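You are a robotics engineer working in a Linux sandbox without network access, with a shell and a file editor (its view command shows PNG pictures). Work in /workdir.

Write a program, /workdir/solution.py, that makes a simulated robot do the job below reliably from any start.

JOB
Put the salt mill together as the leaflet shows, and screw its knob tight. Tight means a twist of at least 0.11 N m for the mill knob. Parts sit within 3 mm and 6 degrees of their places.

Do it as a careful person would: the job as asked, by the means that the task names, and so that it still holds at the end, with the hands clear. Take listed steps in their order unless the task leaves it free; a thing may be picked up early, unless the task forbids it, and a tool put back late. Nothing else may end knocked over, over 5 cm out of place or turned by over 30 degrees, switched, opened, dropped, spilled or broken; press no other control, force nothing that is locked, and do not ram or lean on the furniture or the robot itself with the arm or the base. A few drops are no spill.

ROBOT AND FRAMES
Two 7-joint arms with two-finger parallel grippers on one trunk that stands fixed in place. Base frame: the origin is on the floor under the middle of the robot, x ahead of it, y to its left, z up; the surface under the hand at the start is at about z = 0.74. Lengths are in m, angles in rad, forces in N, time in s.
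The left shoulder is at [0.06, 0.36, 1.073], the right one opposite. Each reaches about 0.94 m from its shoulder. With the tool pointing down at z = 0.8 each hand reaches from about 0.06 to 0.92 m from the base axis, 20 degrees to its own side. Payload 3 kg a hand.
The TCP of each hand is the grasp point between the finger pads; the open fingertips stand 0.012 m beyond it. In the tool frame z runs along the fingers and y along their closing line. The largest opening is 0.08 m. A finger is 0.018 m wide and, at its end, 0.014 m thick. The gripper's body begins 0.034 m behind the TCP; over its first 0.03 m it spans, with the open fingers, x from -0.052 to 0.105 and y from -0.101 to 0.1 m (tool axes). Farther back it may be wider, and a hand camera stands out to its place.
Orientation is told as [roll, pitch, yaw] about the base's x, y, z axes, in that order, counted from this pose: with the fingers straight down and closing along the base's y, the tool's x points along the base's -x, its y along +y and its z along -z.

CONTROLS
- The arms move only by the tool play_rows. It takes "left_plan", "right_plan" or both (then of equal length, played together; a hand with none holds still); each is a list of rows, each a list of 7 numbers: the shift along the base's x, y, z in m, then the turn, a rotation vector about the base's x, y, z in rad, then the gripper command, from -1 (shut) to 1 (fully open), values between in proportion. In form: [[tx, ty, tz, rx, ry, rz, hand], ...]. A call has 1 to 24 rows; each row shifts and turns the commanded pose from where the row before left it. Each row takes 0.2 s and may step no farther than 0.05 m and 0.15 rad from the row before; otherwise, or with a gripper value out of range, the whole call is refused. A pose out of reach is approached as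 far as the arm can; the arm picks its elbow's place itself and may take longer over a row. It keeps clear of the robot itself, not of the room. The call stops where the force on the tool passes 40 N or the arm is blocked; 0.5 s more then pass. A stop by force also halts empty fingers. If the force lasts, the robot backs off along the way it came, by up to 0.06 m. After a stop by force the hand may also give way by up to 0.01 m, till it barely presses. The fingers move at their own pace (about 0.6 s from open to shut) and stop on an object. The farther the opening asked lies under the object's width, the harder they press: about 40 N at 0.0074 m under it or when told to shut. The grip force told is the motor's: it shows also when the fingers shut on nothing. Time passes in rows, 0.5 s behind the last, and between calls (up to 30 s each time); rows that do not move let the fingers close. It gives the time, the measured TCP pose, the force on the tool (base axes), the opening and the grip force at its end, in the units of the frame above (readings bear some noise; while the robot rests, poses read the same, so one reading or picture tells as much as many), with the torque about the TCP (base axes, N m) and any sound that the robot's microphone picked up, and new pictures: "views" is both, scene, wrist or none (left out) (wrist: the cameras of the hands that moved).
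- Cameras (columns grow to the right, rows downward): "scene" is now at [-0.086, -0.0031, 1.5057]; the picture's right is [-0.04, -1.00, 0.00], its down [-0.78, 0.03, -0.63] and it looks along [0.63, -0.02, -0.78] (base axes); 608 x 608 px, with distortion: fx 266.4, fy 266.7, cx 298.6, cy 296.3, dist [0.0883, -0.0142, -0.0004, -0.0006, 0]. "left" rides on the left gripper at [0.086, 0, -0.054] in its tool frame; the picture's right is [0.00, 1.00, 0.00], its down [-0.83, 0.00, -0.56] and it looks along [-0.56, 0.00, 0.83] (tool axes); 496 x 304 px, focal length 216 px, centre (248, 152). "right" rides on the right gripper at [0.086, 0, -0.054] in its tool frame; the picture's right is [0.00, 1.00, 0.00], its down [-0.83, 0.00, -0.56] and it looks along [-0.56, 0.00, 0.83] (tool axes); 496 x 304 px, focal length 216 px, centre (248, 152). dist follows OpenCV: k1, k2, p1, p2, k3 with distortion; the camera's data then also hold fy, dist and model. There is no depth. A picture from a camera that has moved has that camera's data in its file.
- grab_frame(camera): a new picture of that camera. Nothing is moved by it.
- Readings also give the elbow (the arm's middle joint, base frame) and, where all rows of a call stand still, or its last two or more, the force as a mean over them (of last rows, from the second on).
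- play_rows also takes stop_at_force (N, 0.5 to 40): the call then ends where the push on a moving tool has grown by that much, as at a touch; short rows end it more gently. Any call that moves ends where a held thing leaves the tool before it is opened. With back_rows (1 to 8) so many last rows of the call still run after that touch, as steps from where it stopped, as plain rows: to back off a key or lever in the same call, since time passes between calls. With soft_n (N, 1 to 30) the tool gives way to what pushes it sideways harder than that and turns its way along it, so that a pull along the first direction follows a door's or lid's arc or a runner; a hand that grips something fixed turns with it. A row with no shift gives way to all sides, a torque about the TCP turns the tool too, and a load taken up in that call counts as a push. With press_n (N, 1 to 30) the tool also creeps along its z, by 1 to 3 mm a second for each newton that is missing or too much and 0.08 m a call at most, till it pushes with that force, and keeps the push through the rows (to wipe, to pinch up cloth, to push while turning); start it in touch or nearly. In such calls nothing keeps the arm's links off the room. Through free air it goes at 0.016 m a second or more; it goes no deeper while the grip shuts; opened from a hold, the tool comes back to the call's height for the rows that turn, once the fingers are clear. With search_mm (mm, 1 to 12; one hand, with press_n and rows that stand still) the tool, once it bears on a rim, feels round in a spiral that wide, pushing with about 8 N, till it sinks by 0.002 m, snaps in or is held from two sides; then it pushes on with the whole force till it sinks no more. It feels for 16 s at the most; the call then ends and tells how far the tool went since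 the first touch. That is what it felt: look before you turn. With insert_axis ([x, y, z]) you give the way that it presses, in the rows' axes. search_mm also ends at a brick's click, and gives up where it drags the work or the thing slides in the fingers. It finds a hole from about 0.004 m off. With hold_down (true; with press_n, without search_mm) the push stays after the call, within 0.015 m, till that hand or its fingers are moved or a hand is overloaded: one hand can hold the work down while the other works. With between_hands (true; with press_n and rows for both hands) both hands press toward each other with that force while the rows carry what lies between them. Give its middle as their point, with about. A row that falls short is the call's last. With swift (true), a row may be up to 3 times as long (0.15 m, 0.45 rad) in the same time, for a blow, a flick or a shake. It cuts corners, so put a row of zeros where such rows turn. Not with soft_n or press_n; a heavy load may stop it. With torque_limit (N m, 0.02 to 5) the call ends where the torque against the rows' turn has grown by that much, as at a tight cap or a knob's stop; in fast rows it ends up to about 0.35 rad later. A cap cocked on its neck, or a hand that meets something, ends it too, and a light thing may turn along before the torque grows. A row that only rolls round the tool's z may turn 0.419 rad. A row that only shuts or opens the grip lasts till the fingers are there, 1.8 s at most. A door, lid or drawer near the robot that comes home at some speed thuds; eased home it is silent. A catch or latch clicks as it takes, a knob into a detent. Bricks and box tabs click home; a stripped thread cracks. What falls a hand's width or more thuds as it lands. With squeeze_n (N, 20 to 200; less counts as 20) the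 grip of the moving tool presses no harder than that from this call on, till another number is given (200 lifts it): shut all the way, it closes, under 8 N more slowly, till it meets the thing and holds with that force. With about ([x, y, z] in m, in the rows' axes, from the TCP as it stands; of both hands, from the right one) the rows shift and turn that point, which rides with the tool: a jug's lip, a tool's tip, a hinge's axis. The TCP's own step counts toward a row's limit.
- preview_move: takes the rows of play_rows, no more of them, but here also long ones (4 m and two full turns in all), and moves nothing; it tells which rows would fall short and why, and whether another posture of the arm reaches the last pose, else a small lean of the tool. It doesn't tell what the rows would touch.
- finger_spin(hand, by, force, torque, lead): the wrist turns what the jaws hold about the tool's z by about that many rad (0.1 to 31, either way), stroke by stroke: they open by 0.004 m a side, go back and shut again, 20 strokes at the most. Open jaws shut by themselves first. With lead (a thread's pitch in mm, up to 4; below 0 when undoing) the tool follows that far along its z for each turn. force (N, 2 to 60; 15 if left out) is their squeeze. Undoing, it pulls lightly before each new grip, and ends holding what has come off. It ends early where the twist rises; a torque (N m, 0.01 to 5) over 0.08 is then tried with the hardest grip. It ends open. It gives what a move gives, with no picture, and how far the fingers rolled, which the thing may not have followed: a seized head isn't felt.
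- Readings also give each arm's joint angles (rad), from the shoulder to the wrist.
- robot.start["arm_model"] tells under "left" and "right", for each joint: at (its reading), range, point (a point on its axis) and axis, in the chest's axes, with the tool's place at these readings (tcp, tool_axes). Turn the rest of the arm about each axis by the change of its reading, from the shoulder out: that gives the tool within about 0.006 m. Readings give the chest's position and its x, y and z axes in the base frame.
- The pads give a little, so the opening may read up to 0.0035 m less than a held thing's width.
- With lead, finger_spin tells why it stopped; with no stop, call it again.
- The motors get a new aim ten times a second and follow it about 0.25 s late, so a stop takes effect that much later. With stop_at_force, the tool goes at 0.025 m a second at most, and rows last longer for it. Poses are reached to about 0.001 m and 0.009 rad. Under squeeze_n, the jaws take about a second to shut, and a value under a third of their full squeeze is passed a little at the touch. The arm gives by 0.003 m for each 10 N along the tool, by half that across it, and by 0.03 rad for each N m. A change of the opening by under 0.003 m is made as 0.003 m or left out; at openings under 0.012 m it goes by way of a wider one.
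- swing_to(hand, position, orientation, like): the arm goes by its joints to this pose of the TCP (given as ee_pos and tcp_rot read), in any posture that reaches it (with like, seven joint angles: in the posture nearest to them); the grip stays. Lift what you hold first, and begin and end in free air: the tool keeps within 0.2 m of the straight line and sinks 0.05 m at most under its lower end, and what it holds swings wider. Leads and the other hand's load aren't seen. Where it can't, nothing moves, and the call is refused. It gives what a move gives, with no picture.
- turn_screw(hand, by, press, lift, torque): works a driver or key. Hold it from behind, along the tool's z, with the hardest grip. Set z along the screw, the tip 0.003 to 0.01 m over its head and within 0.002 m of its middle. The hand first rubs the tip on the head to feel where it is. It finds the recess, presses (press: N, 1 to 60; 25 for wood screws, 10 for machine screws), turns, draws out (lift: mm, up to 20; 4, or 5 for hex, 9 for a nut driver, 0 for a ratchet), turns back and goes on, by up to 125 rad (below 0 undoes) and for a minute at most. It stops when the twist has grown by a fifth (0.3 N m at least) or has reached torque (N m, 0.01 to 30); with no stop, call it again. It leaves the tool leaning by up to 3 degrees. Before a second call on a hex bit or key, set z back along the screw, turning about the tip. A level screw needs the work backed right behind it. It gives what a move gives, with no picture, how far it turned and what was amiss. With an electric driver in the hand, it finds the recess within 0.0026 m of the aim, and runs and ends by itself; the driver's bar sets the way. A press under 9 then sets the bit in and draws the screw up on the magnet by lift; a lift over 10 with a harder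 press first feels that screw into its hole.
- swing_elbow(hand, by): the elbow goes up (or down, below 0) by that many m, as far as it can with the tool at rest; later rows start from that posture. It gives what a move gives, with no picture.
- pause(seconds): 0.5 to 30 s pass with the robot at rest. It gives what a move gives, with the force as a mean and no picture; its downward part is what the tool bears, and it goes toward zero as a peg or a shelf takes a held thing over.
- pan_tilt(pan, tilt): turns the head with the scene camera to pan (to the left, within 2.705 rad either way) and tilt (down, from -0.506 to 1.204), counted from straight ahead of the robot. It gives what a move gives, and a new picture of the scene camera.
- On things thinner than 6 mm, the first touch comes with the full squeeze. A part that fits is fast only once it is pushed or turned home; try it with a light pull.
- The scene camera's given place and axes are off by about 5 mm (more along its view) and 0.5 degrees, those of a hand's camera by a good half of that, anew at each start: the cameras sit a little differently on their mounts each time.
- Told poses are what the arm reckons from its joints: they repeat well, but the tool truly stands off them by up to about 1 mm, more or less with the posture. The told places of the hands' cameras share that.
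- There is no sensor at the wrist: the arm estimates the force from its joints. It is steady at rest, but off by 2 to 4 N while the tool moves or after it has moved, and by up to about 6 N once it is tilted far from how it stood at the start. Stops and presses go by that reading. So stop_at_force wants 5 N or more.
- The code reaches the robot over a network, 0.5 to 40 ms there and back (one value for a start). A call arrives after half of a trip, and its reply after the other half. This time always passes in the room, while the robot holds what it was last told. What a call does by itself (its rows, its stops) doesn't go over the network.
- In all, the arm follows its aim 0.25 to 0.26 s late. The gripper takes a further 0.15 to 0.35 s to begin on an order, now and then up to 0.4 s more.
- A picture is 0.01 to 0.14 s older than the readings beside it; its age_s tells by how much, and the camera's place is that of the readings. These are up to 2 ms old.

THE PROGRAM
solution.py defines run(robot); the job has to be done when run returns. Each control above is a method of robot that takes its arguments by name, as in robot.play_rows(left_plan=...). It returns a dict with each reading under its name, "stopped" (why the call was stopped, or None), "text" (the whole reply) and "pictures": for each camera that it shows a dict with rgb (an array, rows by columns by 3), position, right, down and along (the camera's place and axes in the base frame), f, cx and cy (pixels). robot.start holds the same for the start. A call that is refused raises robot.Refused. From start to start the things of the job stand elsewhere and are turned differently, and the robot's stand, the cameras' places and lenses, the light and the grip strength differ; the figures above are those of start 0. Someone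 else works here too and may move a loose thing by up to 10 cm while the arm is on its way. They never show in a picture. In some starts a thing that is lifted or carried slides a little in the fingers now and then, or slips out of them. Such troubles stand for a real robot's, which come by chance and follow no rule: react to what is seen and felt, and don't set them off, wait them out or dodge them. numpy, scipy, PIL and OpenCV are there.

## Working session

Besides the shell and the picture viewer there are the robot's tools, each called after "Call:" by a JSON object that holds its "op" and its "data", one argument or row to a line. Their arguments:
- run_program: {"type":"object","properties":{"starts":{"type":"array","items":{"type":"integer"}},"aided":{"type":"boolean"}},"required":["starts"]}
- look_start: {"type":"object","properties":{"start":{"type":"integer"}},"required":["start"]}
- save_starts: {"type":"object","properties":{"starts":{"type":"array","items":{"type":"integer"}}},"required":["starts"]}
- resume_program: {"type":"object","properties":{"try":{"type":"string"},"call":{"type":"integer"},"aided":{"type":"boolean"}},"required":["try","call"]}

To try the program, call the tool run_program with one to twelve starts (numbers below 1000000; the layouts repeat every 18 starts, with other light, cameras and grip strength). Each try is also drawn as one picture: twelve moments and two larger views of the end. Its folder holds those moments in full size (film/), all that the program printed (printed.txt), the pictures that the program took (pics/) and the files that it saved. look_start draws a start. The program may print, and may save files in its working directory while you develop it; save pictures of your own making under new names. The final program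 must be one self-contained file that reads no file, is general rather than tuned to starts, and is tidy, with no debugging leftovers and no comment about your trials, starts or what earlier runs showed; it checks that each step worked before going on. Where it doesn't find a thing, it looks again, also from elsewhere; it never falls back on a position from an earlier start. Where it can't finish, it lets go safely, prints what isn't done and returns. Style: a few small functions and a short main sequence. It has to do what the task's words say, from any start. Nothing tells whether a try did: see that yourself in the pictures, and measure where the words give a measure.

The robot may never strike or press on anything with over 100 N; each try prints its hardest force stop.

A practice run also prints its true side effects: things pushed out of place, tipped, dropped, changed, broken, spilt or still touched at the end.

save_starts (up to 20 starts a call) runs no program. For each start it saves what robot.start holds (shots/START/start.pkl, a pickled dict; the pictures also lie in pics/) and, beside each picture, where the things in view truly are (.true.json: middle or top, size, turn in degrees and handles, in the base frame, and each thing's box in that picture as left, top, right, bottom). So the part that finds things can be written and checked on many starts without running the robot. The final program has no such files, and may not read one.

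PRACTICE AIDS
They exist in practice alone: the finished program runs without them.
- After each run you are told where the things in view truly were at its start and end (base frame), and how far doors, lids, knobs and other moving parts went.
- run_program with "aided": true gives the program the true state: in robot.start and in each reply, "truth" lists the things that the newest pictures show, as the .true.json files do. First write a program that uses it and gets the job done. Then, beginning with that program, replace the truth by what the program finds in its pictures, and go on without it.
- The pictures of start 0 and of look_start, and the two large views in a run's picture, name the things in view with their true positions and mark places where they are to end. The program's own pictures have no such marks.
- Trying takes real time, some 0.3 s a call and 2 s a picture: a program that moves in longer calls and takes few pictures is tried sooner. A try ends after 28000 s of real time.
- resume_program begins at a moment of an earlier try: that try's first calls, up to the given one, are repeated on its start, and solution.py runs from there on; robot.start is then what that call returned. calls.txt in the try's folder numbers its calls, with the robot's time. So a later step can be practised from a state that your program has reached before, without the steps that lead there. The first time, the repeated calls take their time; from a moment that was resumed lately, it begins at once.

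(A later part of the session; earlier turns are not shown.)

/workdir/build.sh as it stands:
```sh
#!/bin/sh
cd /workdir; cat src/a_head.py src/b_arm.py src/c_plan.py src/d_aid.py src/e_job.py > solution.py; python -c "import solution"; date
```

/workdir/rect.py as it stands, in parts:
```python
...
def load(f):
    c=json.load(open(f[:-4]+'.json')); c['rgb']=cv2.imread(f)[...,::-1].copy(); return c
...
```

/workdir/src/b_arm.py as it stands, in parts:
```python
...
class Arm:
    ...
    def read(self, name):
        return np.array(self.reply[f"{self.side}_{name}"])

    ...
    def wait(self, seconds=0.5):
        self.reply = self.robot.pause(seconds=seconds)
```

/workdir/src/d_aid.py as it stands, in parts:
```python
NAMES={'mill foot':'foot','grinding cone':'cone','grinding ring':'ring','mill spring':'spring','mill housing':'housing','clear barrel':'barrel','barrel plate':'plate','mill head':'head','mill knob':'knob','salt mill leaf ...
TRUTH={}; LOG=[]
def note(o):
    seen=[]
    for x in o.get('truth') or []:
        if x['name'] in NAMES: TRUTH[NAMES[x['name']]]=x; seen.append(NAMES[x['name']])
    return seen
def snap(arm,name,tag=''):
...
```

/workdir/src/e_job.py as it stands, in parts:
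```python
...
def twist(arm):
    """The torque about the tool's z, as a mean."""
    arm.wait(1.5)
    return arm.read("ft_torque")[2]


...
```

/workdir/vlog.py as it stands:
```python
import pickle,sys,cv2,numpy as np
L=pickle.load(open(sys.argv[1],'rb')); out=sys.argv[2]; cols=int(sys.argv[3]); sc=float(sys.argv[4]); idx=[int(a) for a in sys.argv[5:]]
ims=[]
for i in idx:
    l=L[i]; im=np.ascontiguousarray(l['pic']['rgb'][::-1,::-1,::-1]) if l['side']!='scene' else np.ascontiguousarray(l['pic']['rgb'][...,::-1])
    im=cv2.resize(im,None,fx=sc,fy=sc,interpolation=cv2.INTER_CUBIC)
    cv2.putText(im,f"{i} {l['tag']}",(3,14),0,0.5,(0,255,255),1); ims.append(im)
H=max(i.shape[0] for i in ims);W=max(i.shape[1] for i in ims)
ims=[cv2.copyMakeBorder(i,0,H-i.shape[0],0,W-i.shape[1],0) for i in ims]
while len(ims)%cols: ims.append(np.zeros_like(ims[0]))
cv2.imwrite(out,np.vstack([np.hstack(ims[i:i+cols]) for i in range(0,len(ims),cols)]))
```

Call:
{"op": "run_program", "data": {
  "starts": [0,1,4,5],
  "aided": true
}}

```text
start 0: the program ran to its end; ended at 691 s after 468 calls; force stops 0; side effects: none; picture: runs/016_start0/film.png
truly, at the start (base frame, m): mill foot middle [0.678, -0.086, 0.821], turned -164.0 degrees; grinding cone middle [0.579, 0.25, 0.749], turned -19.0 degrees; grinding ring middle [0.587, 0.133, 0.75], turned -85.0 degrees; mill spring middle [0.643, 0.198, 0.749], turned -124.0 degrees; mill housing middle [0.826, -0.351, 0.765], turned -156.0 degrees; clear barrel middle [0.673, 0.087, 0.77], turned 153.0 degrees; barrel plate middle [0.587, -0.179, 0.747], turned 10.0 degrees; mill head middle [0.726, 0.231, 0.753], turned -59.0 degrees; mill knob middle [0.702, -0.253, 0.749], turned -19.0 degrees; salt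 mill leaflet middle [0.919, -0.015, 0.873], turned -87.0 degrees
truly, at the end (base frame, m): mill foot middle [0.441, -0.001, 0.821], turned -168.0 degrees; mill housing middle [0.442, -0.001, 0.779], turned -96.0 degrees; clear barrel middle [0.442, -0.001, 0.827], turned 150.0 degrees; barrel plate middle [0.442, -0.001, 0.858], turned 7.0 degrees; mill head middle [0.441, -0.002, 0.879], turned -74.0 degrees; mill knob middle [0.441, -0.001, 0.901], turned 0.0 degrees
ow 9 (left hand): the force on the tool changed by as much as was as
96 434s head check l h242 z0.9296 w0.0732 off(69.6,1.1,64) bot0.866 t0 y-76 foot[0.441, -0.001] y-168 t0 
100 456s knob held r h144 z0.7552 w0.0236 off(1.4,-0.1,15) bot0.74 t0 y-14 foot[0.441, -0.001] y-168 t0 
101 458s knob lifted r h144 z0.9706 w0.0236 off(0.8,0.2,16) bot0.955 t0 y-14 foot[0.441, -0.001] y-168 t0 
102 468s head holder high l h278 z0.9704 w0.0800 off(90.3,1.7,104) bot0.866 t0 y-76 foot[0.441, -0.001] y-168 t0 
103 469s head holder mid l h277 z0.8293 w0.0800 off(90.0,1.0,-37) bot0.866 t0 y-76 foot[0.441, -0.001] y-168 t0 
104 476s head holder holds l h277 z0.7898 w0.0558 off(1.0,-0.1,-76) bot0.866 t0 y-75 foot[0.441, -0.001] y-168 t0 
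105 481s knob arrived r h208 z0.9709 w0.0236 off(0.4,0.1,15) bot0.956 t0 y50 foot[0.441, -0.001] y-168 t0 
109 493s knob down r h208 z0.9130 w0.0236 off(0.7,0.1,15) bot0.898 t0 y50 foot[0.441, -0.001] y-168 t0 
    ['clock: 556.1', 'fingers rolled: 17.104', 'strokes: 6']
110 556s knob spun r h128 z0.9118 w0.0378 off(-0.8,-0.9,17) bot0.895 t0 y151 foot[0.441, -0.001] y-168 t0  fingers rolled: 17.104 strokes: 6
    ['clock: 619.5', 'fingers rolled: 15.708', 'strokes: 6']
111 620s knob spun r h128 z0.9109 w0.0378 off(-0.1,-0.7,18) bot0.893 t0 y-29 foot[0.441, -0.001] y-168 t0  fingers rolled: 15.708 strokes: 6
    ['clock: 656.4', 'fingers rolled: 5.236', 'strokes: 4', 'stopped: the twist at the wrist rose to the torque asked for']
112 656s knob spun r h223 z0.9100 w0.0378 off(-0.7,0.5,18) bot0.892 t0 y20 foot[0.441, -0.001] y-168 t0  fingers rolled: 5.236 strokes: 4 stopped: the twist at the wrist rose to the torque asked for
open -0.07 shut -0.1 0.0236
turned 0.15 3.80157865368546 0.0236
113 665s knob turned r h218 z0.9101 w0.0236 off(-0.8,0.3,18) bot0.892 t0 y16 foot[0.441, -0.001] y-168 t0 
turned -0.08 3.701576653739128 0.0236
114 668s knob turned r h212 z0.9101 w0.0236 off(-0.8,0.2,18) bot0.892 t0 y11 foot[0.441, -0.001] y-168 t0 
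turned -0.01 3.6006106533707922 0.0236
115 671s knob turned r h206 z0.9100 w0.0236 off(-0.9,0.1,18) bot0.892 t0 y5 foot[0.441, -0.001] y-168 t0 
turned 0.23 3.504612653283125 0.0236
116 673s knob turned r h201 z0.9100 w0.0236 off(-0.9,0.0,18) bot0.892 t0 y0 foot[0.441, -0.001] y-168 t0 
open -0.03
117 678s knob done r h200 z0.9705 w0.0446 off(-1.3,-0.1,79) bot0.892 t0 y0 foot[0.441, -0.001] y-168 t0 
118 684s knob holder off l h278 z0.7850 w0.0797 off(89.9,-0.9,-107) bot0.892 t0 y0 foot[0.441, -0.001] y-168 t0

start 1: the program ran to its end; ended at 658 s after 458 calls; force stops 0; side effects: none; picture: runs/016_start1/film.png
truly, at the start (base frame, m): mill foot middle [0.752, -0.099, 0.821], turned 63.0 degrees; grinding cone middle [0.631, 0.237, 0.749], turned -140.0 degrees; grinding ring middle [0.553, 0.113, 0.75], turned -43.0 degrees; mill spring middle [0.64, -0.101, 0.749], turned -3.0 degrees; mill housing middle [0.541, -0.196, 0.765], turned 78.0 degrees; clear barrel middle [0.659, 0.016, 0.77], turned 179.0 degrees; barrel plate middle [0.778, -0.442, 0.747], turned -146.0 degrees; mill head middle [0.862, 0.185, 0.753], turned 18.0 degrees; mill knob middle [0.804, -0.332, 0.749], turned 47.0 degrees
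truly, at the end (base frame, m): mill foot middle [0.419, 0.001, 0.821], turned 90.0 degrees; mill housing middle [0.42, 0.0, 0.779], turned 84.0 degrees; clear barrel middle [0.42, 0.0, 0.827], turned 179.0 degrees; barrel plate middle [0.419, 0.001, 0.858], turned -93.0 degrees; mill head middle [0.419, 0.0, 0.879], turned -44.0 degrees; mill knob middle [0.419, 0.001, 0.901], turned 74.0 degrees
t0 y-45 foot[0.419, 0.001] y91 t0  stopped in row 9 (left hand): the force on the tool changed by as much as was as
92 402s head check l h240 z0.9298 w0.0709 off(70.1,1.1,64) bot0.866 t0 y-45 foot[0.419, 0.001] y91 t0 
96 425s knob held r h137 z0.7556 w0.0253 off(1.1,-0.5,16) bot0.74 t0 y47 foot[0.419, 0.001] y91 t0 
97 427s knob lifted r h137 z0.9691 w0.0253 off(0.5,-0.9,16) bot0.953 t0 y47 foot[0.419, 0.001] y91 t0 
98 436s head holder high l h278 z0.9697 w0.0798 off(90.1,-0.4,104) bot0.866 t0 y-45 foot[0.419, 0.001] y91 t0 
99 438s head holder mid l h277 z0.8303 w0.0798 off(91.2,-0.3,-36) bot0.866 t0 y-45 foot[0.419, 0.001] y91 t0 
100 447s head holder holds l h278 z0.7917 w0.0562 off(2.7,-0.6,-74) bot0.866 t0 y-45 foot[0.419, 0.001] y91 t0 
101 455s knob arrived r h210 z0.9713 w0.0253 off(0.2,0.3,15) bot0.956 t0 y120 foot[0.419, 0.001] y91 t0 
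105 466s knob down r h210 z0.9134 w0.0253 off(0.1,-0.5,15) bot0.898 t0 y120 foot[0.419, 0.001] y91 t0 
    ['clock: 527.8', 'fingers rolled: 17.104', 'strokes: 6']
106 528s knob spun r h130 z0.9119 w0.0394 off(1.4,-0.4,17) bot0.895 t0 y-139 foot[0.419, 0.001] y90 t0  fingers rolled: 17.104 strokes: 6
    ['clock: 588.8', 'fingers rolled: 15.708', 'strokes: 6']
107 589s knob spun r h129 z0.9105 w0.0394 off(1.3,-0.3,17) bot0.893 t0 y42 foot[0.419, 0.001] y90 t0  fingers rolled: 15.708 strokes: 6
    ['clock: 625.2', 'fingers rolled: 5.236', 'strokes: 4', 'stopped: the twist at the wrist rose to the torque asked for']
108 625s knob spun r h208 z0.9106 w0.0397 off(-0.3,-1.1,19) bot0.892 t0 y96 foot[0.419, 0.001] y90 t0  fingers rolled: 5.236 strokes: 4 stopped: the twist at the wrist rose to the torque asked for
open 0.01 shut 0.1 0.0237
turned -0.04 3.5375926535897935 0.0237
109 633s knob turned r h203 z0.9106 w0.0237 off(-0.4,-1.1,19) bot0.892 t0 y91 foot[0.419, 0.001] y90 t0 
turned 0.16 3.439592653589793 0.0237
110 636s knob turned r h197 z0.9106 w0.0237 off(-0.2,-1.1,19) bot0.892 t0 y85 foot[0.419, 0.001] y90 t0 
turned 0.16 3.342592653589793 0.0237
111 638s knob turned r h192 z0.9106 w0.0237 off(-0.3,-1.0,19) bot0.892 t0 y80 foot[0.419, 0.001] y90 t0 
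turned 0.29 3.242592653589793 0.0237
112 641s knob turned r h186 z0.9105 w0.0237 off(-0.3,-0.9,18) bot0.892 t0 y74 foot[0.419, 0.001] y90 t0 
open 0.15
113 645s knob done r h185 z0.9703 w0.0446 off(-0.1,-1.7,78) bot0.892 t0 y74 foot[0.419, 0.001] y90 t0 
114 652s knob holder off l h278 z0.7882 w0.0800 off(91.4,-0.1,-104) bot0.892 t0 y74 foot[0.419, 0.001] y90 t0

start 4: the program ran to its end; ended at 632 s after 450 calls; force stops 0; side effects: none; picture: runs/016_start4/film.png
truly, at the start (base frame, m): mill foot middle [0.73, 0.169, 0.821], turned -18.0 degrees; grinding cone middle [0.652, -0.09, 0.749], turned 136.0 degrees; grinding ring middle [0.496, -0.202, 0.75], turned -136.0 degrees; mill spring middle [0.758, 0.009, 0.749], turned 93.0 degrees; mill housing middle [0.601, -0.284, 0.765], turned 147.0 degrees; clear barrel middle [0.614, -0.186, 0.77], turned -76.0 degrees; barrel plate middle [0.773, -0.423, 0.747], turned -46.0 degrees; mill head middle [0.466, 0.035, 0.753], turned -95.0 degrees; mill knob middle [0.687, -0.296, 0.749], turned -120.0 degrees; salt mill leaflet middle [0.911, -0.127, 0.873], turned -84.0 degrees
truly, at the end (base frame, m): mill foot middle [0.419, 0.208, 0.821], turned -16.0 degrees; mill housing middle [0.42, 0.209, 0.779], turned 152.0 degrees; clear barrel middle [0.419, 0.209, 0.827], turned -80.0 degrees; barrel plate middle [0.419, 0.209, 0.858], turned 6.0 degrees; mill head middle [0.419, 0.209, 0.879], turned -95.0 degrees; mill knob middle [0.419, 0.208, 0.901], turned -56.0 degrees
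9, 0.209] y-16 t0  stopped in row 10 (right hand): the force on the tool changed by as much as was 
90 375s head check r h118 z0.9299 w0.0722 off(69.6,0.1,64) bot0.866 t0 y-96 foot[0.419, 0.209] y-16 t0 
94 393s knob held r h110 z0.7551 w0.0251 off(-0.0,0.2,15) bot0.74 t0 y-120 foot[0.419, 0.209] y-16 t0 
95 395s knob lifted r h110 z0.9705 w0.0251 off(-0.1,0.0,16) bot0.955 t0 y-120 foot[0.419, 0.209] y-16 t0 
96 404s head holder high l h277 z0.9699 w0.0797 off(89.8,0.4,104) bot0.866 t0 y-96 foot[0.419, 0.209] y-16 t0 
97 406s head holder mid l h277 z0.8306 w0.0797 off(90.3,-0.5,-35) bot0.866 t0 y-96 foot[0.419, 0.209] y-16 t0 
98 415s head holder holds l h277 z0.7916 w0.0555 off(1.8,-0.1,-74) bot0.866 t0 y-96 foot[0.419, 0.209] y-16 t0 
99 420s knob arrived r h223 z0.9701 w0.0251 off(0.6,-0.2,15) bot0.955 t1 y-8 foot[0.419, 0.209] y-16 t0 
103 432s knob down r h223 z0.9129 w0.0251 off(0.2,-0.2,15) bot0.898 t0 y-8 foot[0.419, 0.209] y-16 t0 
    ['clock: 496.6', 'fingers rolled: 17.628', 'strokes: 7']
104 497s knob spun r h112 z0.9107 w0.0391 off(0.8,0.9,16) bot0.895 t0 y60 foot[0.419, 0.209] y-16 t0  fingers rolled: 17.628 strokes: 7
    ['clock: 560.5', 'fingers rolled: 15.708', 'strokes: 6']
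105 560s knob spun r h112 z0.9096 w0.0397 off(0.4,-0.3,17) bot0.893 t0 y-136 foot[0.419, 0.209] y-16 t0  fingers rolled: 15.708 strokes: 6
    ['clock: 597.6', 'fingers rolled: 4.346', 'strokes: 4', 'stopped: the twist at the wrist rose to the torque asked for']
106 598s knob spun r h257 z0.9098 w0.0378 off(-1.0,0.1,18) bot0.892 t0 y-35 foot[0.419, 0.209] y-16 t0  fingers rolled: 4.346 strokes: 4 stopped: the twist at the wrist rose to the torque asked for
open 0.1 shut 0.07 0.0236
turned 0.11 4.390570654004128 0.0236
107 606s knob turned r h252 z0.9101 w0.0236 off(-1.0,-0.2,18) bot0.892 t0 y-40 foot[0.419, 0.209] y-16 t0 
turned 0.27 4.293624653419116 0.0236
108 608s knob turned r h246 z0.9101 w0.0236 off(-0.1,0.2,18) bot0.892 t0 y-45 foot[0.419, 0.208] y-16 t0 
turned 0.31 4.195610653370792 0.0236
109 611s knob turned r h240 z0.9100 w0.0236 off(-0.1,0.3,18) bot0.892 t0 y-51 foot[0.419, 0.208] y-16 t0 
turned 0.32 4.094603653371627 0.0236
110 614s knob turned r h235 z0.9100 w0.0236 off(-0.2,0.3,18) bot0.892 t0 y-56 foot[0.419, 0.208] y-16 t0 
open 0.07
111 618s knob done r h235 z0.9690 w0.0446 off(-0.2,0.1,77) bot0.892 t0 y-56 foot[0.419, 0.208] y-16 t0 
112 626s knob holder off l h277 z0.7866 w0.0797 off(93.4,-0.3,-105) bot0.892 t0 y-56 foot[0.419, 0.208] y-16 t0

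start 5: the program ran to its end; ended at 632 s after 439 calls; force stops 0; side effects: none; picture: runs/016_start5/film.png
truly, at the start (base frame, m): mill foot middle [0.697, -0.199, 0.821], turned -94.0 degrees; grinding cone middle [0.739, 0.313, 0.749], turned -64.0 degrees; grinding ring middle [0.47, -0.219, 0.75], turned -25.0 degrees; mill spring middle [0.57, -0.125, 0.749], turned -1.0 degrees; mill housing middle [0.72, -0.324, 0.765], turned -122.0 degrees; clear barrel middle [0.728, -0.083, 0.77], turned 121.0 degrees; barrel plate middle [0.87, -0.439, 0.747], turned -173.0 degrees; mill head middle [0.733, 0.119, 0.753], turned 3.0 degrees; mill knob middle [0.622, -0.269, 0.749], turned 15.0 degrees; salt mill leaflet middle [0.896, -0.12, 0.873], turned -88.0 degrees
truly, at the end (base frame, m): mill foot middle [0.441, 0.001, 0.821], turned -51.0 degrees; mill housing middle [0.442, 0.0, 0.779], turned -95.0 degrees; clear barrel middle [0.441, 0.001, 0.827], turned 127.0 degrees; barrel plate middle [0.442, 0.001, 0.858], turned -108.0 degrees; mill head middle [0.441, 0.0, 0.879], turned -35.0 degrees; mill knob middle [0.441, 0.001, 0.901], turned 34.0 degrees
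t0 y-35 foot[0.44, 0.001] y-51 t0  stopped in row 10 (left hand): the force on the tool changed by as much as was a
88 379s head check l h241 z0.9295 w0.0727 off(70.3,0.3,64) bot0.866 t0 y-36 foot[0.44, 0.001] y-51 t0 
92 401s knob held r h144 z0.7549 w0.0252 off(0.1,-0.3,15) bot0.74 t0 y15 foot[0.44, 0.001] y-51 t0 
93 403s knob lifted r h144 z0.9701 w0.0252 off(0.5,0.2,15) bot0.955 t0 y15 foot[0.44, 0.001] y-51 t0 
94 412s head holder high l h277 z0.9696 w0.0797 off(91.1,0.8,104) bot0.866 t0 y-36 foot[0.44, 0.001] y-51 t0 
95 413s head holder mid l h278 z0.8302 w0.0797 off(89.9,-0.5,-36) bot0.866 t0 y-36 foot[0.44, 0.001] y-51 t0 
96 422s head holder holds l h277 z0.7924 w0.0559 off(1.7,0.1,-74) bot0.866 t0 y-36 foot[0.44, 0.001] y-51 t0 
97 427s knob arrived r h209 z0.9701 w0.0252 off(0.2,0.4,15) bot0.955 t0 y79 foot[0.44, 0.001] y-51 t0 
101 438s knob down r h208 z0.9131 w0.0250 off(0.4,0.3,15) bot0.898 t0 y81 foot[0.44, 0.001] y-51 t0 
    ['clock: 501.0', 'fingers rolled: 17.104', 'strokes: 6']
102 501s knob spun r h128 z0.9110 w0.0396 off(0.1,-0.1,16) bot0.895 t0 y-164 foot[0.44, 0.001] y-51 t0  fingers rolled: 17.104 strokes: 6
    ['clock: 562.6', 'fingers rolled: 15.708', 'strokes: 6']
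103 563s knob spun r h127 z0.9102 w0.0377 off(-0.3,-0.5,17) bot0.893 t0 y15 foot[0.441, 0.001] y-51 t0  fingers rolled: 15.708 strokes: 6
    ['clock: 599.1', 'fingers rolled: 5.236', 'strokes: 4', 'stopped: the twist at the wrist rose to the torque asked for']
104 599s knob spun r h213 z0.9091 w0.0379 off(-1.4,0.1,17) bot0.892 t0 y55 foot[0.441, 0.001] y-51 t0  fingers rolled: 5.236 strokes: 4 stopped: the twist at the wrist rose to the torque asked for
open 0.07 shut 0.18 0.0235
turned 0.22 3.6256526526497246 0.0235
105 607s knob turned r h208 z0.9092 w0.0235 off(-1.7,-0.1,17) bot0.892 t0 y50 foot[0.441, 0.001] y-51 t0 
turned 0.22 3.523592653589793 0.0235
106 610s knob turned r h202 z0.9092 w0.0235 off(-1.6,-0.2,17) bot0.892 t0 y45 foot[0.441, 0.001] y-51 t0 
turned 0.29 3.4255926535897934 0.0235
107 612s knob turned r h196 z0.9092 w0.0235 off(-1.3,-0.3,17) bot0.892 t0 y40 foot[0.441, 0.001] y-51 t0 
turned 0.21 3.321592653589793 0.0235
108 615s knob turned r h190 z0.9092 w0.0235 off(-1.2,-0.4,17) bot0.892 t0 y34 foot[0.441, 0.001] y-51 t0 
open 0.11
109 619s knob done r h190 z0.9693 w0.0446 off(-1.2,-0.2,77) bot0.892 t0 y34 foot[0.441, 0.001] y-51 t0 
110 626s knob holder off l h277 z0.7854 w0.0797 off(91.1,1.1,-107) bot0.892 t0 y34 foot[0.441, 0.001] y-51 t0
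```

```bash
cd /workdir; grep -h -E "MOVED|OFFSET|lost|Not done|steep done|card|thud| t[2-9] | t[1-9][0-9] " runs/016_start*/printed.txt | cut -c1-170; grep -h " down " runs/016_start*/printed.txt | grep -E "barrel|plate|head" | cut -c1-120
```

```text
card (np.float64(0.8226322498961837), np.float64(-0.02005041977744408), 0.05235987755982989) []
17 90s cone check l h241 z0.9303 w0.0412 off(70.1,-0.4,170) bot0.76 t2 y-29 foot[0.44, -0.001] y-172 t0 
19 103s cone steep high r h134 z0.9704 w0.0400 off(0.5,0.9,210) bot0.76 t2 y-29 foot[0.44, -0.001] y-172 t0 
20 105s cone steep mid r h133 z0.8207 w0.0400 off(0.3,0.6,61) bot0.76 t2 y-29 foot[0.44, -0.001] y-172 t0 
24 131s cone steep done r h144 z0.9710 w0.0357 off(-0.4,-0.2,217) bot0.754 t0 y16 foot[0.441, -0.001] y-168 t0 
44 209s spring OFFSET r h328 z0.9258 w0.0118 off(-1.4,0.2,17) bot0.909 t0 y-142 foot[0.441, -0.001] y-168 t0 
83 377s plate OFFSET r h133 z0.9266 w0.0518 off(1.6,-0.1,18) bot0.909 t0 y5 foot[0.441, -0.001] y-168 t0 
no card
card (np.float64(0.782), -0.1, 0) []
24 120s cone steep done r h161 z0.9702 w0.0350 off(-1.0,0.1,216) bot0.754 t0 y-178 foot[0.419, 0.001] y91 t0 
MOVED housing [ 0.541 -0.196] [ 0.516 -0.242] 0
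MOVED housing [ 0.516 -0.242] [ 0.508 -0.256] 0
card (np.float64(0.8150286370969617), np.float64(-0.13708699670532856), 0.10471975511965978) []
23 114s cone steep done l h212 z0.9710 w0.0360 off(0.4,0.0,217) bot0.754 t0 y77 foot[0.419, 0.209] y-16 t0 
43 192s spring OFFSET l h112 z0.9261 w0.0118 off(-1.2,0.2,17) bot0.909 t1 y-177 foot[0.419, 0.209] y-16 t0 
77 328s plate OFFSET r h118 z0.9264 w0.0484 off(1.6,-0.2,17) bot0.909 t0 y6 foot[0.419, 0.209] y-16 t0 
card (np.float64(0.7995587851926573), np.float64(-0.12336780143179134), 0.03490658503988659) []
23 112s cone steep done l h252 z0.9691 w0.0353 off(0.1,0.4,215) bot0.754 t0 y-48 foot[0.44, 0.001] y-51 t0 
72 338s barrel down l h226 z0.8476 w0.0471 off(-0.3,0.7,51) bot0.797 t0 y148 foot[0.441, -0.001] y-168 t0  stopped in ro
84 384s plate down r h133 z0.8680 w0.0518 off(0.7,-0.5,17) bot0.851 t0 y5 foot[0.441, -0.001] y-168 t0 
95 431s head down l h242 z0.8827 w0.0573 off(-0.5,0.7,17) bot0.866 t0 y-76 foot[0.441, -0.001] y-168 t0  stopped in row 
69 305s barrel down l h240 z0.8466 w0.0475 off(0.4,0.5,50) bot0.797 t0 y178 foot[0.419, 0.001] y91 t0  stopped in row 23
80 350s plate down r h120 z0.8682 w0.0512 off(-0.2,0.3,17) bot0.851 t0 y-94 foot[0.419, 0.001] y91 t0  stopped in row 13
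91 398s head down l h240 z0.8831 w0.0549 off(0.5,0.3,17) bot0.866 t0 y-45 foot[0.419, 0.001] y91 t0  stopped in row 9 (l
66 291s barrel down r h133 z0.8467 w0.0471 off(-0.3,-0.2,50) bot0.797 t0 y-81 foot[0.419, 0.209] y-16 t0 
78 334s plate down r h117 z0.8685 w0.0484 off(1.9,0.0,18) bot0.851 t0 y5 foot[0.419, 0.209] y-16 t0  stopped in row 12 (
89 372s head down r h118 z0.8828 w0.0561 off(0.1,0.3,17) bot0.866 t0 y-96 foot[0.419, 0.209] y-16 t0  stopped in row 10 
65 280s barrel down r h313 z0.8471 w0.0475 off(-1.1,0.4,50) bot0.797 t0 y126 foot[0.44, 0.001] y-51 t0  stopped in row 2
76 329s plate down r h119 z0.8682 w0.0523 off(0.2,-0.2,17) bot0.851 t0 y-109 foot[0.44, 0.001] y-51 t0 
87 376s head down l h242 z0.8830 w0.0569 off(-0.1,0.3,17) bot0.866 t0 y-35 foot[0.44, 0.001] y-51 t0  stopped in row 10 
```

```bash
cd /workdir && python - <<'E'
s=open('src/e_job.py').read()
s=s.replace('''    arm.wait(1.5)
    return arm.read("ft_torque")[2]
''','''    readings = []
    for _ in range(10):
        arm.wait()
        readings.append(arm.read("ft_torque")[2])
    return round(np.mean(readings), 3), round(np.std(readings), 3)
''')
open('src/e_job.py','w').write(s)
s=open('src/d_aid.py').read()
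# keep the tool result short: the details go to a file
s=s.replace("TRUTH={}; LOG=[]","TRUTH={}; LOG=[]\nimport builtins\ndef print(*a):\n    t=' '.join(map(str,a)); open('notes.txt','a').write(t+'\\n')\n    if any(k in t for k in ('MOVED','OFFSET','lost','Not done','thud','open','turned (','lies')): builtins.print(t[:200])")
open('src/d_aid.py','w').write(s)
E
./build.sh
```

```text
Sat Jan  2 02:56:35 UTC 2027
```

Call:
{"op": "run_program", "data": {
  "starts": [6,7,8,11,12,13],
  "aided": true
}}

```text
start 6: the program ran to its end; ended at 656 s after 481 calls; force stops 0; side effects: none; picture: runs/017_start6/film.png
truly, at the start (base frame, m): mill foot middle [0.561, 0.017, 0.821], turned 25.0 degrees; grinding cone middle [0.817, 0.229, 0.749], turned -19.0 degrees; grinding ring middle [0.614, -0.167, 0.75], turned 76.0 degrees; mill spring middle [0.647, -0.263, 0.749], turned -81.0 degrees; mill housing middle [0.724, -0.061, 0.765], turned 59.0 degrees; clear barrel middle [0.717, 0.036, 0.77], turned 75.0 degrees; barrel plate middle [0.737, -0.39, 0.747], turned -69.0 degrees; mill head middle [0.558, 0.201, 0.753], turned -59.0 degrees; mill knob middle [0.647, -0.305, 0.749], turned 49.0 degrees
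truly, at the end (base frame, m): mill foot middle [0.563, 0.016, 0.821], turned 27.0 degrees; mill housing middle [0.564, 0.016, 0.779], turned 66.0 degrees; clear barrel middle [0.564, 0.016, 0.827], turned 90.0 degrees; barrel plate middle [0.563, 0.016, 0.858], turned -51.0 degrees; mill head middle [0.563, 0.016, 0.879], turned -67.0 degrees; mill knob middle [0.563, 0.016, 0.901], turned 63.0 degrees
MOVED knob [ 0.647 -0.305] [ 0.594 -0.307] 0
62 261s barrel OFFSET r h112 z0.9592 w0.0475 off(-1.2,0.2,50) bot0.909 t0 y96 foot[0.562, 0.016] y32 t0 
open (np.float64(-0.169), np.float64(0.005)) shut (np.float64(-0.189), np.float64(0.093)) 0.0238
turned (np.float64(-0.098), np.float64(0.068)) 3.3415926535897933 0.0238
turned (np.float64(0.068), np.float64(0.079)) 3.2425406547771662 0.0238
turned (np.float64(-0.028), np.float64(0.101)) 3.139634652343778 0.0238
turned (np.float64(0.036), np.float64(0.099)) 3.045648652059078 0.0238
open (np.float64(-0.028), np.float64(0.035))

start 7: the program ran to its end; ended at 730 s after 520 calls; force stops 0; side effects: none; picture: runs/017_start7/film.png
truly, at the start (base frame, m): mill foot middle [0.595, -0.153, 0.821], turned -15.0 degrees; grinding cone middle [0.756, -0.081, 0.749], turned 171.0 degrees; grinding ring middle [0.762, 0.053, 0.75], turned 17.0 degrees; mill spring middle [0.796, 0.183, 0.749], turned -102.0 degrees; mill housing middle [0.856, -0.372, 0.765], turned 58.0 degrees; clear barrel middle [0.858, 0.102, 0.77], turned 58.0 degrees; barrel plate middle [0.716, -0.252, 0.747], turned -89.0 degrees; mill head middle [0.664, 0.002, 0.753], turned -49.0 degrees; mill knob middle [0.723, -0.366, 0.749], turned -10.0 degrees
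truly, at the end (base frame, m): mill foot middle [0.44, 0.001, 0.821], turned -15.0 degrees; mill housing middle [0.441, 0.001, 0.779], turned 117.0 degrees; clear barrel middle [0.441, 0.001, 0.827], turned 2.0 degrees; barrel plate middle [0.441, 0.0, 0.858], turned -85.0 degrees; mill head middle [0.441, 0.001, 0.879], turned -38.0 degrees; mill knob middle [0.44, 0.001, 0.901], turned 38.0 degrees
MOVED cone [ 0.756 -0.081] [ 0.765 -0.029] 0
MOVED cone [ 0.765 -0.029] [ 0.767 -0.012] 0
open (np.float64(-0.069), np.float64(0.005)) shut (np.float64(-0.103), np.float64(0.056)) 0.0235
turned (np.float64(-0.05), np.float64(0.052)) 3.68957865368546 0.0235
turned (np.float64(0.024), np.float64(0.073)) 3.5885786536854605 0.0235
turned (np.float64(-0.103), np.float64(0.066)) 3.49057865368546 0.0235
turned (np.float64(-0.163), np.float64(0.041)) 3.392608653440459 0.0235
open (np.float64(-0.234), np.float64(0.007))

start 8: the program ran to its end; ended at 165 s after 145 calls; force stops 0; side effects: none; picture: runs/017_start8/film.png
truly, at the start (base frame, m): mill foot middle [0.551, -0.178, 0.821], turned -143.0 degrees; grinding cone middle [0.662, -0.039, 0.749], turned -16.0 degrees; grinding ring middle [0.691, -0.103, 0.75], turned -37.0 degrees; mill spring middle [0.668, 0.188, 0.749], turned 59.0 degrees; mill housing middle [0.702, -0.421, 0.765], turned -5.0 degrees; clear barrel middle [0.59, 0.071, 0.77], turned 167.0 degrees; barrel plate middle [0.709, -0.222, 0.747], turned 106.0 degrees; mill head middle [0.523, -0.042, 0.753], turned 50.0 degrees; mill knob middle [0.573, -0.327, 0.749], turned -16.0 degrees
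truly, at the end (base frame, m): mill foot middle [0.404, 0.073, 0.821], turned -156.0 degrees; grinding cone middle [0.404, 0.073, 0.763], turned -62.0 degrees; grinding ring middle [0.39, 0.116, 0.758], turned -34.0 degrees; mill spring middle [0.668, 0.188, 0.749], turned 59.0 degrees; mill housing middle [0.702, -0.421, 0.765], turned -5.0 degrees; clear barrel middle [0.59, 0.071, 0.77], turned 167.0 degrees; barrel plate middle [0.709, -0.222, 0.747], turned 106.0 degrees; mill head middle [0.523, -0.042, 0.753], turned 50.0 degrees; mill knob middle [0.573, -0.327, 0.749], turned -16.0 degrees
Not done: ring not seated {'name': 'grinding ring', 'centre': [0.39, 0.116, 0.758], 'size': [0.04, 0.04, 0.02], 'yaw': -34.0, 'tilt': 30, 'foot_top_z': [0.736, 0.78]}

start 11: the program ran to its end; ended at 731 s after 528 calls; force stops 0; side effects: none; picture: runs/017_start11/film.png
truly, at the start (base frame, m): mill foot middle [0.663, -0.042, 0.821], turned -111.0 degrees; grinding cone middle [0.771, 0.167, 0.749], turned 49.0 degrees; grinding ring middle [0.449, -0.171, 0.75], turned 78.0 degrees; mill spring middle [0.781, -0.011, 0.749], turned 108.0 degrees; mill housing middle [0.745, -0.25, 0.765], turned 92.0 degrees; clear barrel middle [0.571, 0.188, 0.77], turned 96.0 degrees; barrel plate middle [0.691, -0.415, 0.747], turned -73.0 degrees; mill head middle [0.688, 0.07, 0.753], turned 55.0 degrees; mill knob middle [0.542, -0.143, 0.749], turned 84.0 degrees; salt mill leaflet middle [0.974, -0.045, 0.873], turned -87.0 degrees
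truly, at the end (base frame, m): mill foot middle [0.44, 0.0, 0.821], turned -118.0 degrees; grinding cone middle [0.44, 0.0, 0.763], turned -27.0 degrees; grinding ring middle [0.44, -0.001, 0.764], turned 84.0 degrees; mill housing middle [0.44, 0.0, 0.779], turned 114.0 degrees; clear barrel middle [0.441, 0.0, 0.827], turned 105.0 degrees; barrel plate middle [0.441, 0.0, 0.858], turned -67.0 degrees; mill head middle [0.44, 0.0, 0.879], turned 54.0 degrees; mill knob middle [0.44, 0.0, 0.901], turned -21.0 degrees
MOVED ring [ 0.449 -0.171] [ 0.454 -0.111] 0
MOVED ring [ 0.454 -0.111] [ 0.456 -0.086] 0
58 264s housing OFFSET r h118 z0.9556 w0.0563 off(-1.4,0.5,47) bot0.909 t0 y110 foot[0.44, 0.0] y-119 t0 
open (np.float64(0.019), np.float64(0.007)) shut (np.float64(0.018), np.float64(0.048)) 0.0236
turned (np.float64(0.097), np.float64(0.066)) -0.4925746538087944 0.0236
turned (np.float64(0.134), np.float64(0.047)) -0.589582653618127 0.0236
turned (np.float64(0.306), np.float64(0.043)) -0.6905926535897932 0.0236
turned (np.float64(0.217), np.float64(0.056)) -0.787592653589793 0.0236
open (np.float64(0.08), np.float64(0.006))

start 12: the program ran to its end; ended at 717 s after 520 calls; force stops 0; side effects: none; picture: runs/017_start12/film.png
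truly, at the start (base frame, m): mill foot middle [0.487, -0.225, 0.821], turned -163.0 degrees; grinding cone middle [0.616, -0.306, 0.749], turned -134.0 degrees; grinding ring middle [0.758, -0.365, 0.75], turned 135.0 degrees; mill spring middle [0.75, 0.101, 0.749], turned -156.0 degrees; mill housing middle [0.773, -0.191, 0.765], turned 106.0 degrees; clear barrel middle [0.692, -0.203, 0.77], turned 93.0 degrees; barrel plate middle [0.495, -0.433, 0.747], turned 68.0 degrees; mill head middle [0.701, -0.037, 0.753], turned -134.0 degrees; mill knob middle [0.735, -0.523, 0.749], turned -126.0 degrees; salt mill leaflet middle [0.932, -0.24, 0.873], turned -90.0 degrees
truly, at the end (base frame, m): mill foot middle [0.439, -0.001, 0.821], turned -172.0 degrees; mill spring middle [0.439, -0.002, 0.782], turned 170.0 degrees; mill housing middle [0.439, -0.001, 0.779], turned 156.0 degrees; clear barrel middle [0.439, 0.0, 0.827], turned 89.0 degrees; barrel plate middle [0.44, 0.0, 0.858], turned 60.0 degrees; mill head middle [0.439, 0.0, 0.879], turned -123.0 degrees; mill knob middle [0.439, -0.001, 0.901], turned -88.0 degrees; pourer block middle [0.555, 0.73, 0.751], turned -90.0 degrees
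80 362s plate OFFSET r h134 z0.9269 w0.0484 off(1.9,0.3,18) bot0.909 t0 y65 foot[0.439, -0.001] y-168 t0 
open (np.float64(-0.056), np.float64(0.009)) shut (np.float64(-0.103), np.float64(0.069)) 0.0236
turned (np.float64(-0.068), np.float64(0.035)) 3.8515576535839724 0.0236
turned (np.float64(0.151), np.float64(0.036)) 3.754602653561459 0.0236
turned (np.float64(0.192), np.float64(0.04)) 3.654597653570627 0.0236
turned (np.float64(0.207), np.float64(0.044)) 3.555606653494126 0.0236
open (np.float64(0.094), np.float64(0.008))

start 13: the program ran to its end; ended at 74 s after 58 calls; force stops 0; side effects: mill cone is still touched; picture: runs/017_start13/film.png
truly, at the start (base frame, m): mill foot middle [0.596, -0.119, 0.821], turned 99.0 degrees; grinding cone middle [0.747, 0.062, 0.749], turned 10.0 degrees; grinding ring middle [0.449, -0.004, 0.75], turned 86.0 degrees; mill spring middle [0.511, 0.125, 0.749], turned 161.0 degrees; mill housing middle [0.621, -0.377, 0.765], turned 133.0 degrees; clear barrel middle [0.722, -0.139, 0.77], turned 114.0 degrees; barrel plate middle [0.634, 0.063, 0.747], turned -153.0 degrees; mill head middle [0.823, 0.199, 0.753], turned 147.0 degrees; mill knob middle [0.534, -0.251, 0.749], turned 26.0 degrees
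truly, at the end (base frame, m): mill foot middle [0.376, -0.181, 0.821], turned 80.0 degrees; grinding cone middle [0.338, -0.203, 0.963], turned 4.0 degrees; grinding ring middle [0.449, -0.004, 0.75], turned 86.0 degrees; mill spring middle [0.511, 0.125, 0.749], turned 161.0 degrees; mill housing middle [0.621, -0.377, 0.765], turned 133.0 degrees; barrel plate middle [0.634, 0.063, 0.747], turned -153.0 degrees; mill head middle [0.823, 0.199, 0.753], turned 147.0 degrees; mill knob middle [0.534, -0.251, 0.749], turned 26.0 degrees
Not done: the left hand finds no clear way
```

```bash
cd /workdir; cat runs/017_start8/notes.txt | cut -c1-200; echo; cat runs/017_start13/notes.txt | cut -c1-600; grep -h -E "spun|knob turned|steep done" runs/017_start{6,7}/notes.txt | cut -c1-200
```

```text
card (np.float64(0.8130286370969617), np.float64(-0.11591300329467144), -0.10471975511965978) []
6 41s foot held l h207 z0.8900 w0.0057 off(0.1,-0.5,150) bot0.74 t0 y-143 foot[0.551, -0.178] y-143 t0 
7 42s foot lifted l h207 z0.9700 w0.0057 off(0.1,-0.9,150) bot0.82 t0 y-143 foot[0.55, -0.177] y-143 t0 
10 74s cone held r h298 z0.7566 w0.0257 off(-0.8,0.3,17) bot0.74 t0 y-16 foot[0.4, 0.091] y-149 t0 
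11 77s cone lifted r h298 z0.9708 w0.0257 off(-0.6,0.6,17) bot0.954 t0 y-16 foot[0.4, 0.091] y-149 t0 
12 80s cone arrived r h293 z0.9694 w0.0257 off(-0.3,-1.1,16) bot0.953 t0 y-21 foot[0.4, 0.091] y-149 t0 
16 94s cone down r h293 z0.8132 w0.0254 off(-0.5,-0.4,17) bot0.796 t0 y-16 foot[0.4, 0.091] y-149 t0 
17 98s cone check r h293 z0.9306 w0.0413 off(70.2,-0.3,177) bot0.754 t0 y-56 foot[0.4, 0.091] y-149 t0 
19 104s cone steep high r h293 z0.9694 w0.0413 off(0.3,0.5,215) bot0.754 t0 y-56 foot[0.4, 0.091] y-149 t0 
20 105s cone steep mid r h293 z0.8205 w0.0413 off(0.4,0.1,66) bot0.754 t0 y-56 foot[0.4, 0.091] y-149 t0 
21 115s cone steep held r h293 z0.7800 w0.0197 off(-0.0,0.2,26) bot0.754 t0 y-55 foot[0.4, 0.091] y-149 t0 
22 117s cone steep turned r h310 z0.7801 w0.0194 off(-0.1,0.1,26) bot0.754 t0 y-37 foot[0.399, 0.091] y-137 t0 
23 123s cone steep done r h303 z0.9703 w0.0354 off(-1.5,0.9,216) bot0.754 t0 y-43 foot[0.399, 0.091] y-137 t0 
26 139s ring held r h307 z0.7572 w0.0389 off(-0.4,1.1,17) bot0.74 t0 y-38 foot[0.399, 0.091] y-137 t0 
27 141s ring lifted r h307 z0.9702 w0.0389 off(-0.8,0.5,20) bot0.95 t1 y-41 foot[0.399, 0.091] y-137 t0 
28 145s ring arrived r h308 z0.9700 w0.0383 off(-0.1,-0.1,32) bot0.938 t3 y-40 foot[0.399, 0.091] y-137 t0 
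32 160s ring down r h308 z0.8131 w0.0383 off(-1.7,0.3,32) bot0.781 t2 y-40 foot[0.403, 0.07] y-156 t2 
33 163s ring check r h308 z0.9297 w0.0543 off(25.8,17.7,194) bot0.736 t30 y-34 foot[0.404, 0.073] y-156 t0 
Not done: ring not seated {'name': 'grinding ring', 'centre': [0.39, 0.116, 0.758], 'size': [0.04, 0.04, 0.02], 'yaw': -34.0, 'tilt': 30, 'foot_top_z': [0.736, 0.78]}

card (np.float64(0.8375), np.float64(-0.103), 0.0) []
6 41s foot held l h213 z0.8894 w0.0059 off(0.3,0.1,149) bot0.74 t0 y99 foot[0.596, -0.119] y99 t0 
7 42s foot lifted l h213 z0.9703 w0.0059 off(0.3,-0.2,149) bot0.821 t0 y99 foot[0.595, -0.118] y99 t0 
10 69s cone held l h36 z0.7568 w0.0252 off(0.5,0.3,17) bot0.74 t0 y10 foot[0.376, -0.181] y80 t0 
11 71s cone lifted l h37 z0.9702 w0.0252 off(0.9,0.1,17) bot0.953 t0 y10 foot[0.376, -0.181] y80 t0 
1.0 None Pose(p=array([0.7473, 0.0624, 0.9702]), heading=np.float64(0.6407795283303434), lean=0.7800039997777196) Pose(p=array([ 0.31556143, -0.21631543,  0.97      ]), heading=np.float64(0.5288099452138426), lean=0.7853981633974483) Pose(p=array([ 0.3371, -0.203 ,  0.9705]), heading=np.float64(0.5355926535897934), lean=0.786) [ 0.941  0.524  0.45   1.709 -0.963  1.428 -0.846]
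Not done: the left hand finds no clear way
20 98s cone steep done r h332 z0.9706 w0.0352 off(0.2,0.0,217) bot0.754 t0 y-55 foot[0.562, 0.016] y32 t0 
100 470s knob spun r h111 z0.9105 w0.0393 off(-0.1,0.5,15) bot0.895 t0 y-156 foot[0.562, 0.016] y31 t0  fingers rolled: 17.279 strokes: 7
101 530s knob spun r h110 z0.9086 w0.0393 off(0.4,0.4,16) bot0.893 t0 y25 foot[0.562, 0.016] y31 t0  fingers rolled: 15.708 strokes: 6
102 565s knob spun r h197 z0.9089 w0.0397 off(-0.9,0.5,17) bot0.892 t0 y84 foot[0.563, 0.016] y31 t0  fingers rolled: 5.69 strokes: 4 stopped: the twist at the wrist rose to the torque asked for
103 598s knob turned r h191 z0.9091 w0.0238 off(-1.3,-0.2,17) bot0.892 t0 y79 foot[0.563, 0.017] y30 t0 
104 609s knob turned r h186 z0.9088 w0.0238 off(-1.6,0.2,17) bot0.892 t0 y74 foot[0.563, 0.017] y30 t0 
105 620s knob turned r h180 z0.9088 w0.0238 off(-1.5,0.6,17) bot0.892 t0 y68 foot[0.563, 0.017] y27 t0 
106 631s knob turned r h175 z0.9088 w0.0238 off(-1.8,0.7,17) bot0.892 t0 y63 foot[0.562, 0.018] y27 t0 
27 134s cone steep done r h129 z0.9708 w0.0359 off(1.0,0.3,217) bot0.754 t0 y169 foot[0.44, 0.001] y-14 t0 
106 531s knob spun r h128 z0.9102 w0.0389 off(0.1,0.0,15) bot0.895 t0 y-178 foot[0.44, 0.001] y-14 t0  fingers rolled: 17.104 strokes: 6
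107 595s knob spun r h128 z0.9095 w0.0397 off(0.1,0.3,16) bot0.893 t0 y15 foot[0.44, 0.001] y-14 t0  fingers rolled: 15.708 strokes: 6
108 641s knob spun r h217 z0.9091 w0.0375 off(0.5,-0.2,17) bot0.892 t0 y59 foot[0.44, 0.001] y-14 t0  fingers rolled: 5.184 strokes: 5 stopped: the twist at the wrist rose to the torque asked for
109 673s knob turned r h211 z0.9091 w0.0235 off(0.3,-0.2,17) bot0.892 t0 y54 foot[0.44, 0.001] y-15 t0 
110 684s knob turned r h206 z0.9091 w0.0235 off(0.3,-0.0,17) bot0.892 t0 y48 foot[0.44, 0.001] y-15 t0 
111 694s knob turned r h200 z0.9091 w0.0235 off(0.3,-0.0,17) bot0.892 t0 y43 foot[0.44, 0.001] y-15 t0 
112 705s knob turned r h194 z0.9090 w0.0235 off(0.3,0.0,17) bot0.892 t0 y38 foot[0.44, 0.001] y-15 t0 
```

View /workdir/runs/017_start8/film.png

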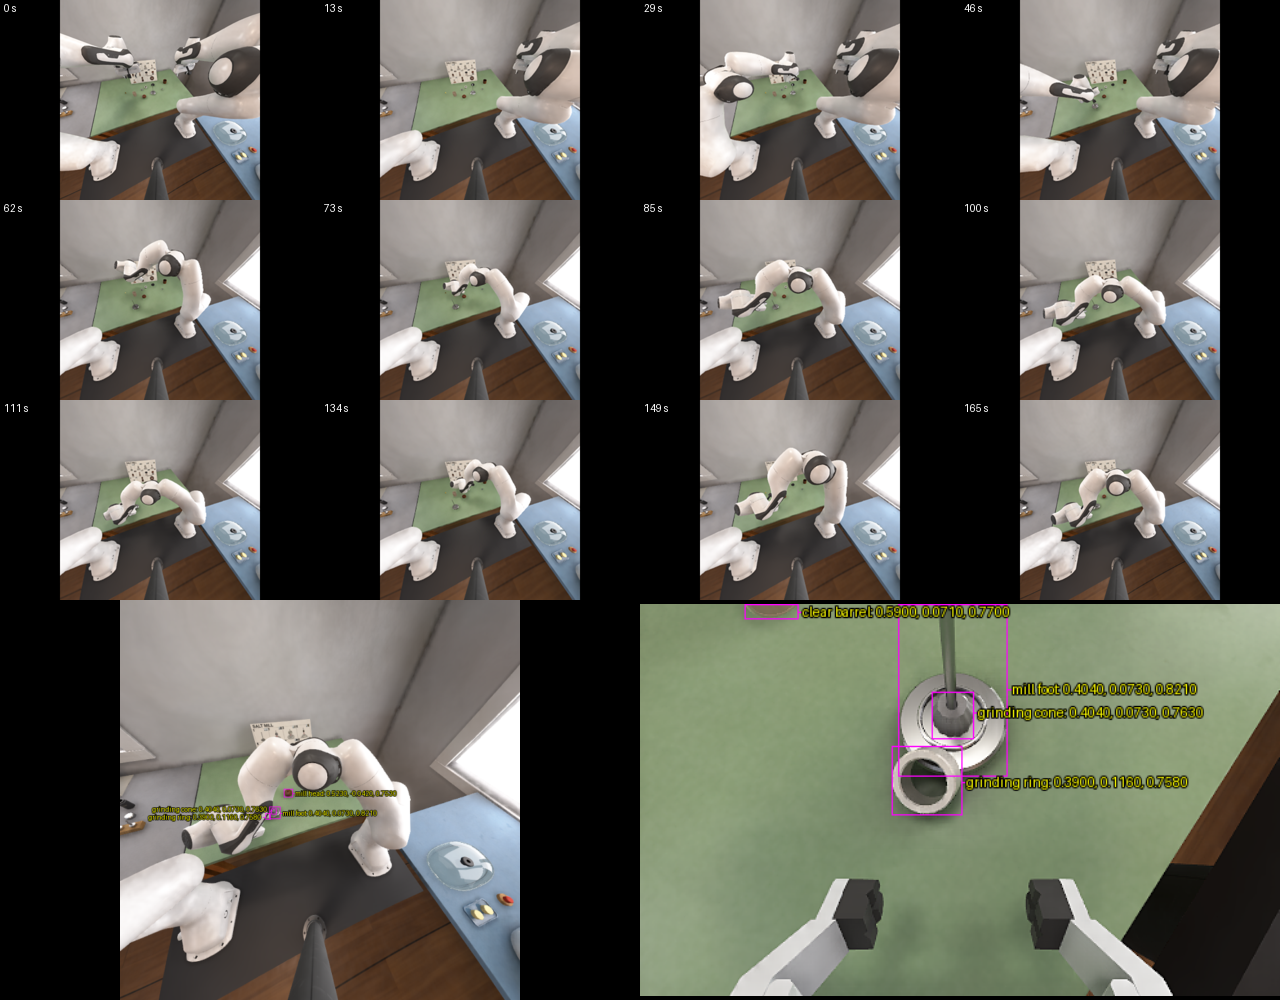

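```bash
cd /workdir
python - <<'E'
import pickle
L=pickle.load(open('runs/017_start6/log.pkl','rb'))
print(L[-1]['truth']['knob'],L[-1]['truth']['foot'])
E
python vlog.py runs/017_start8/log.pkl v/a.png 3 1.2 26 27 28 29 30 31
```

```text
{'name': 'mill knob', 'centre': [0.563, 0.016, 0.901], 'size': [0.026, 0.026, 0.018], 'yaw': 63.0, 'tilt': 0, 'foot_top_z': [0.892, 0.91]} {'name': 'mill foot', 'centre': [0.563, 0.016, 0.821], 'size': [0.074, 0.074, 0.163], 'yaw': 27.0, 'tilt': 0, 'foot_top_z': [0.74, 0.903]}
```

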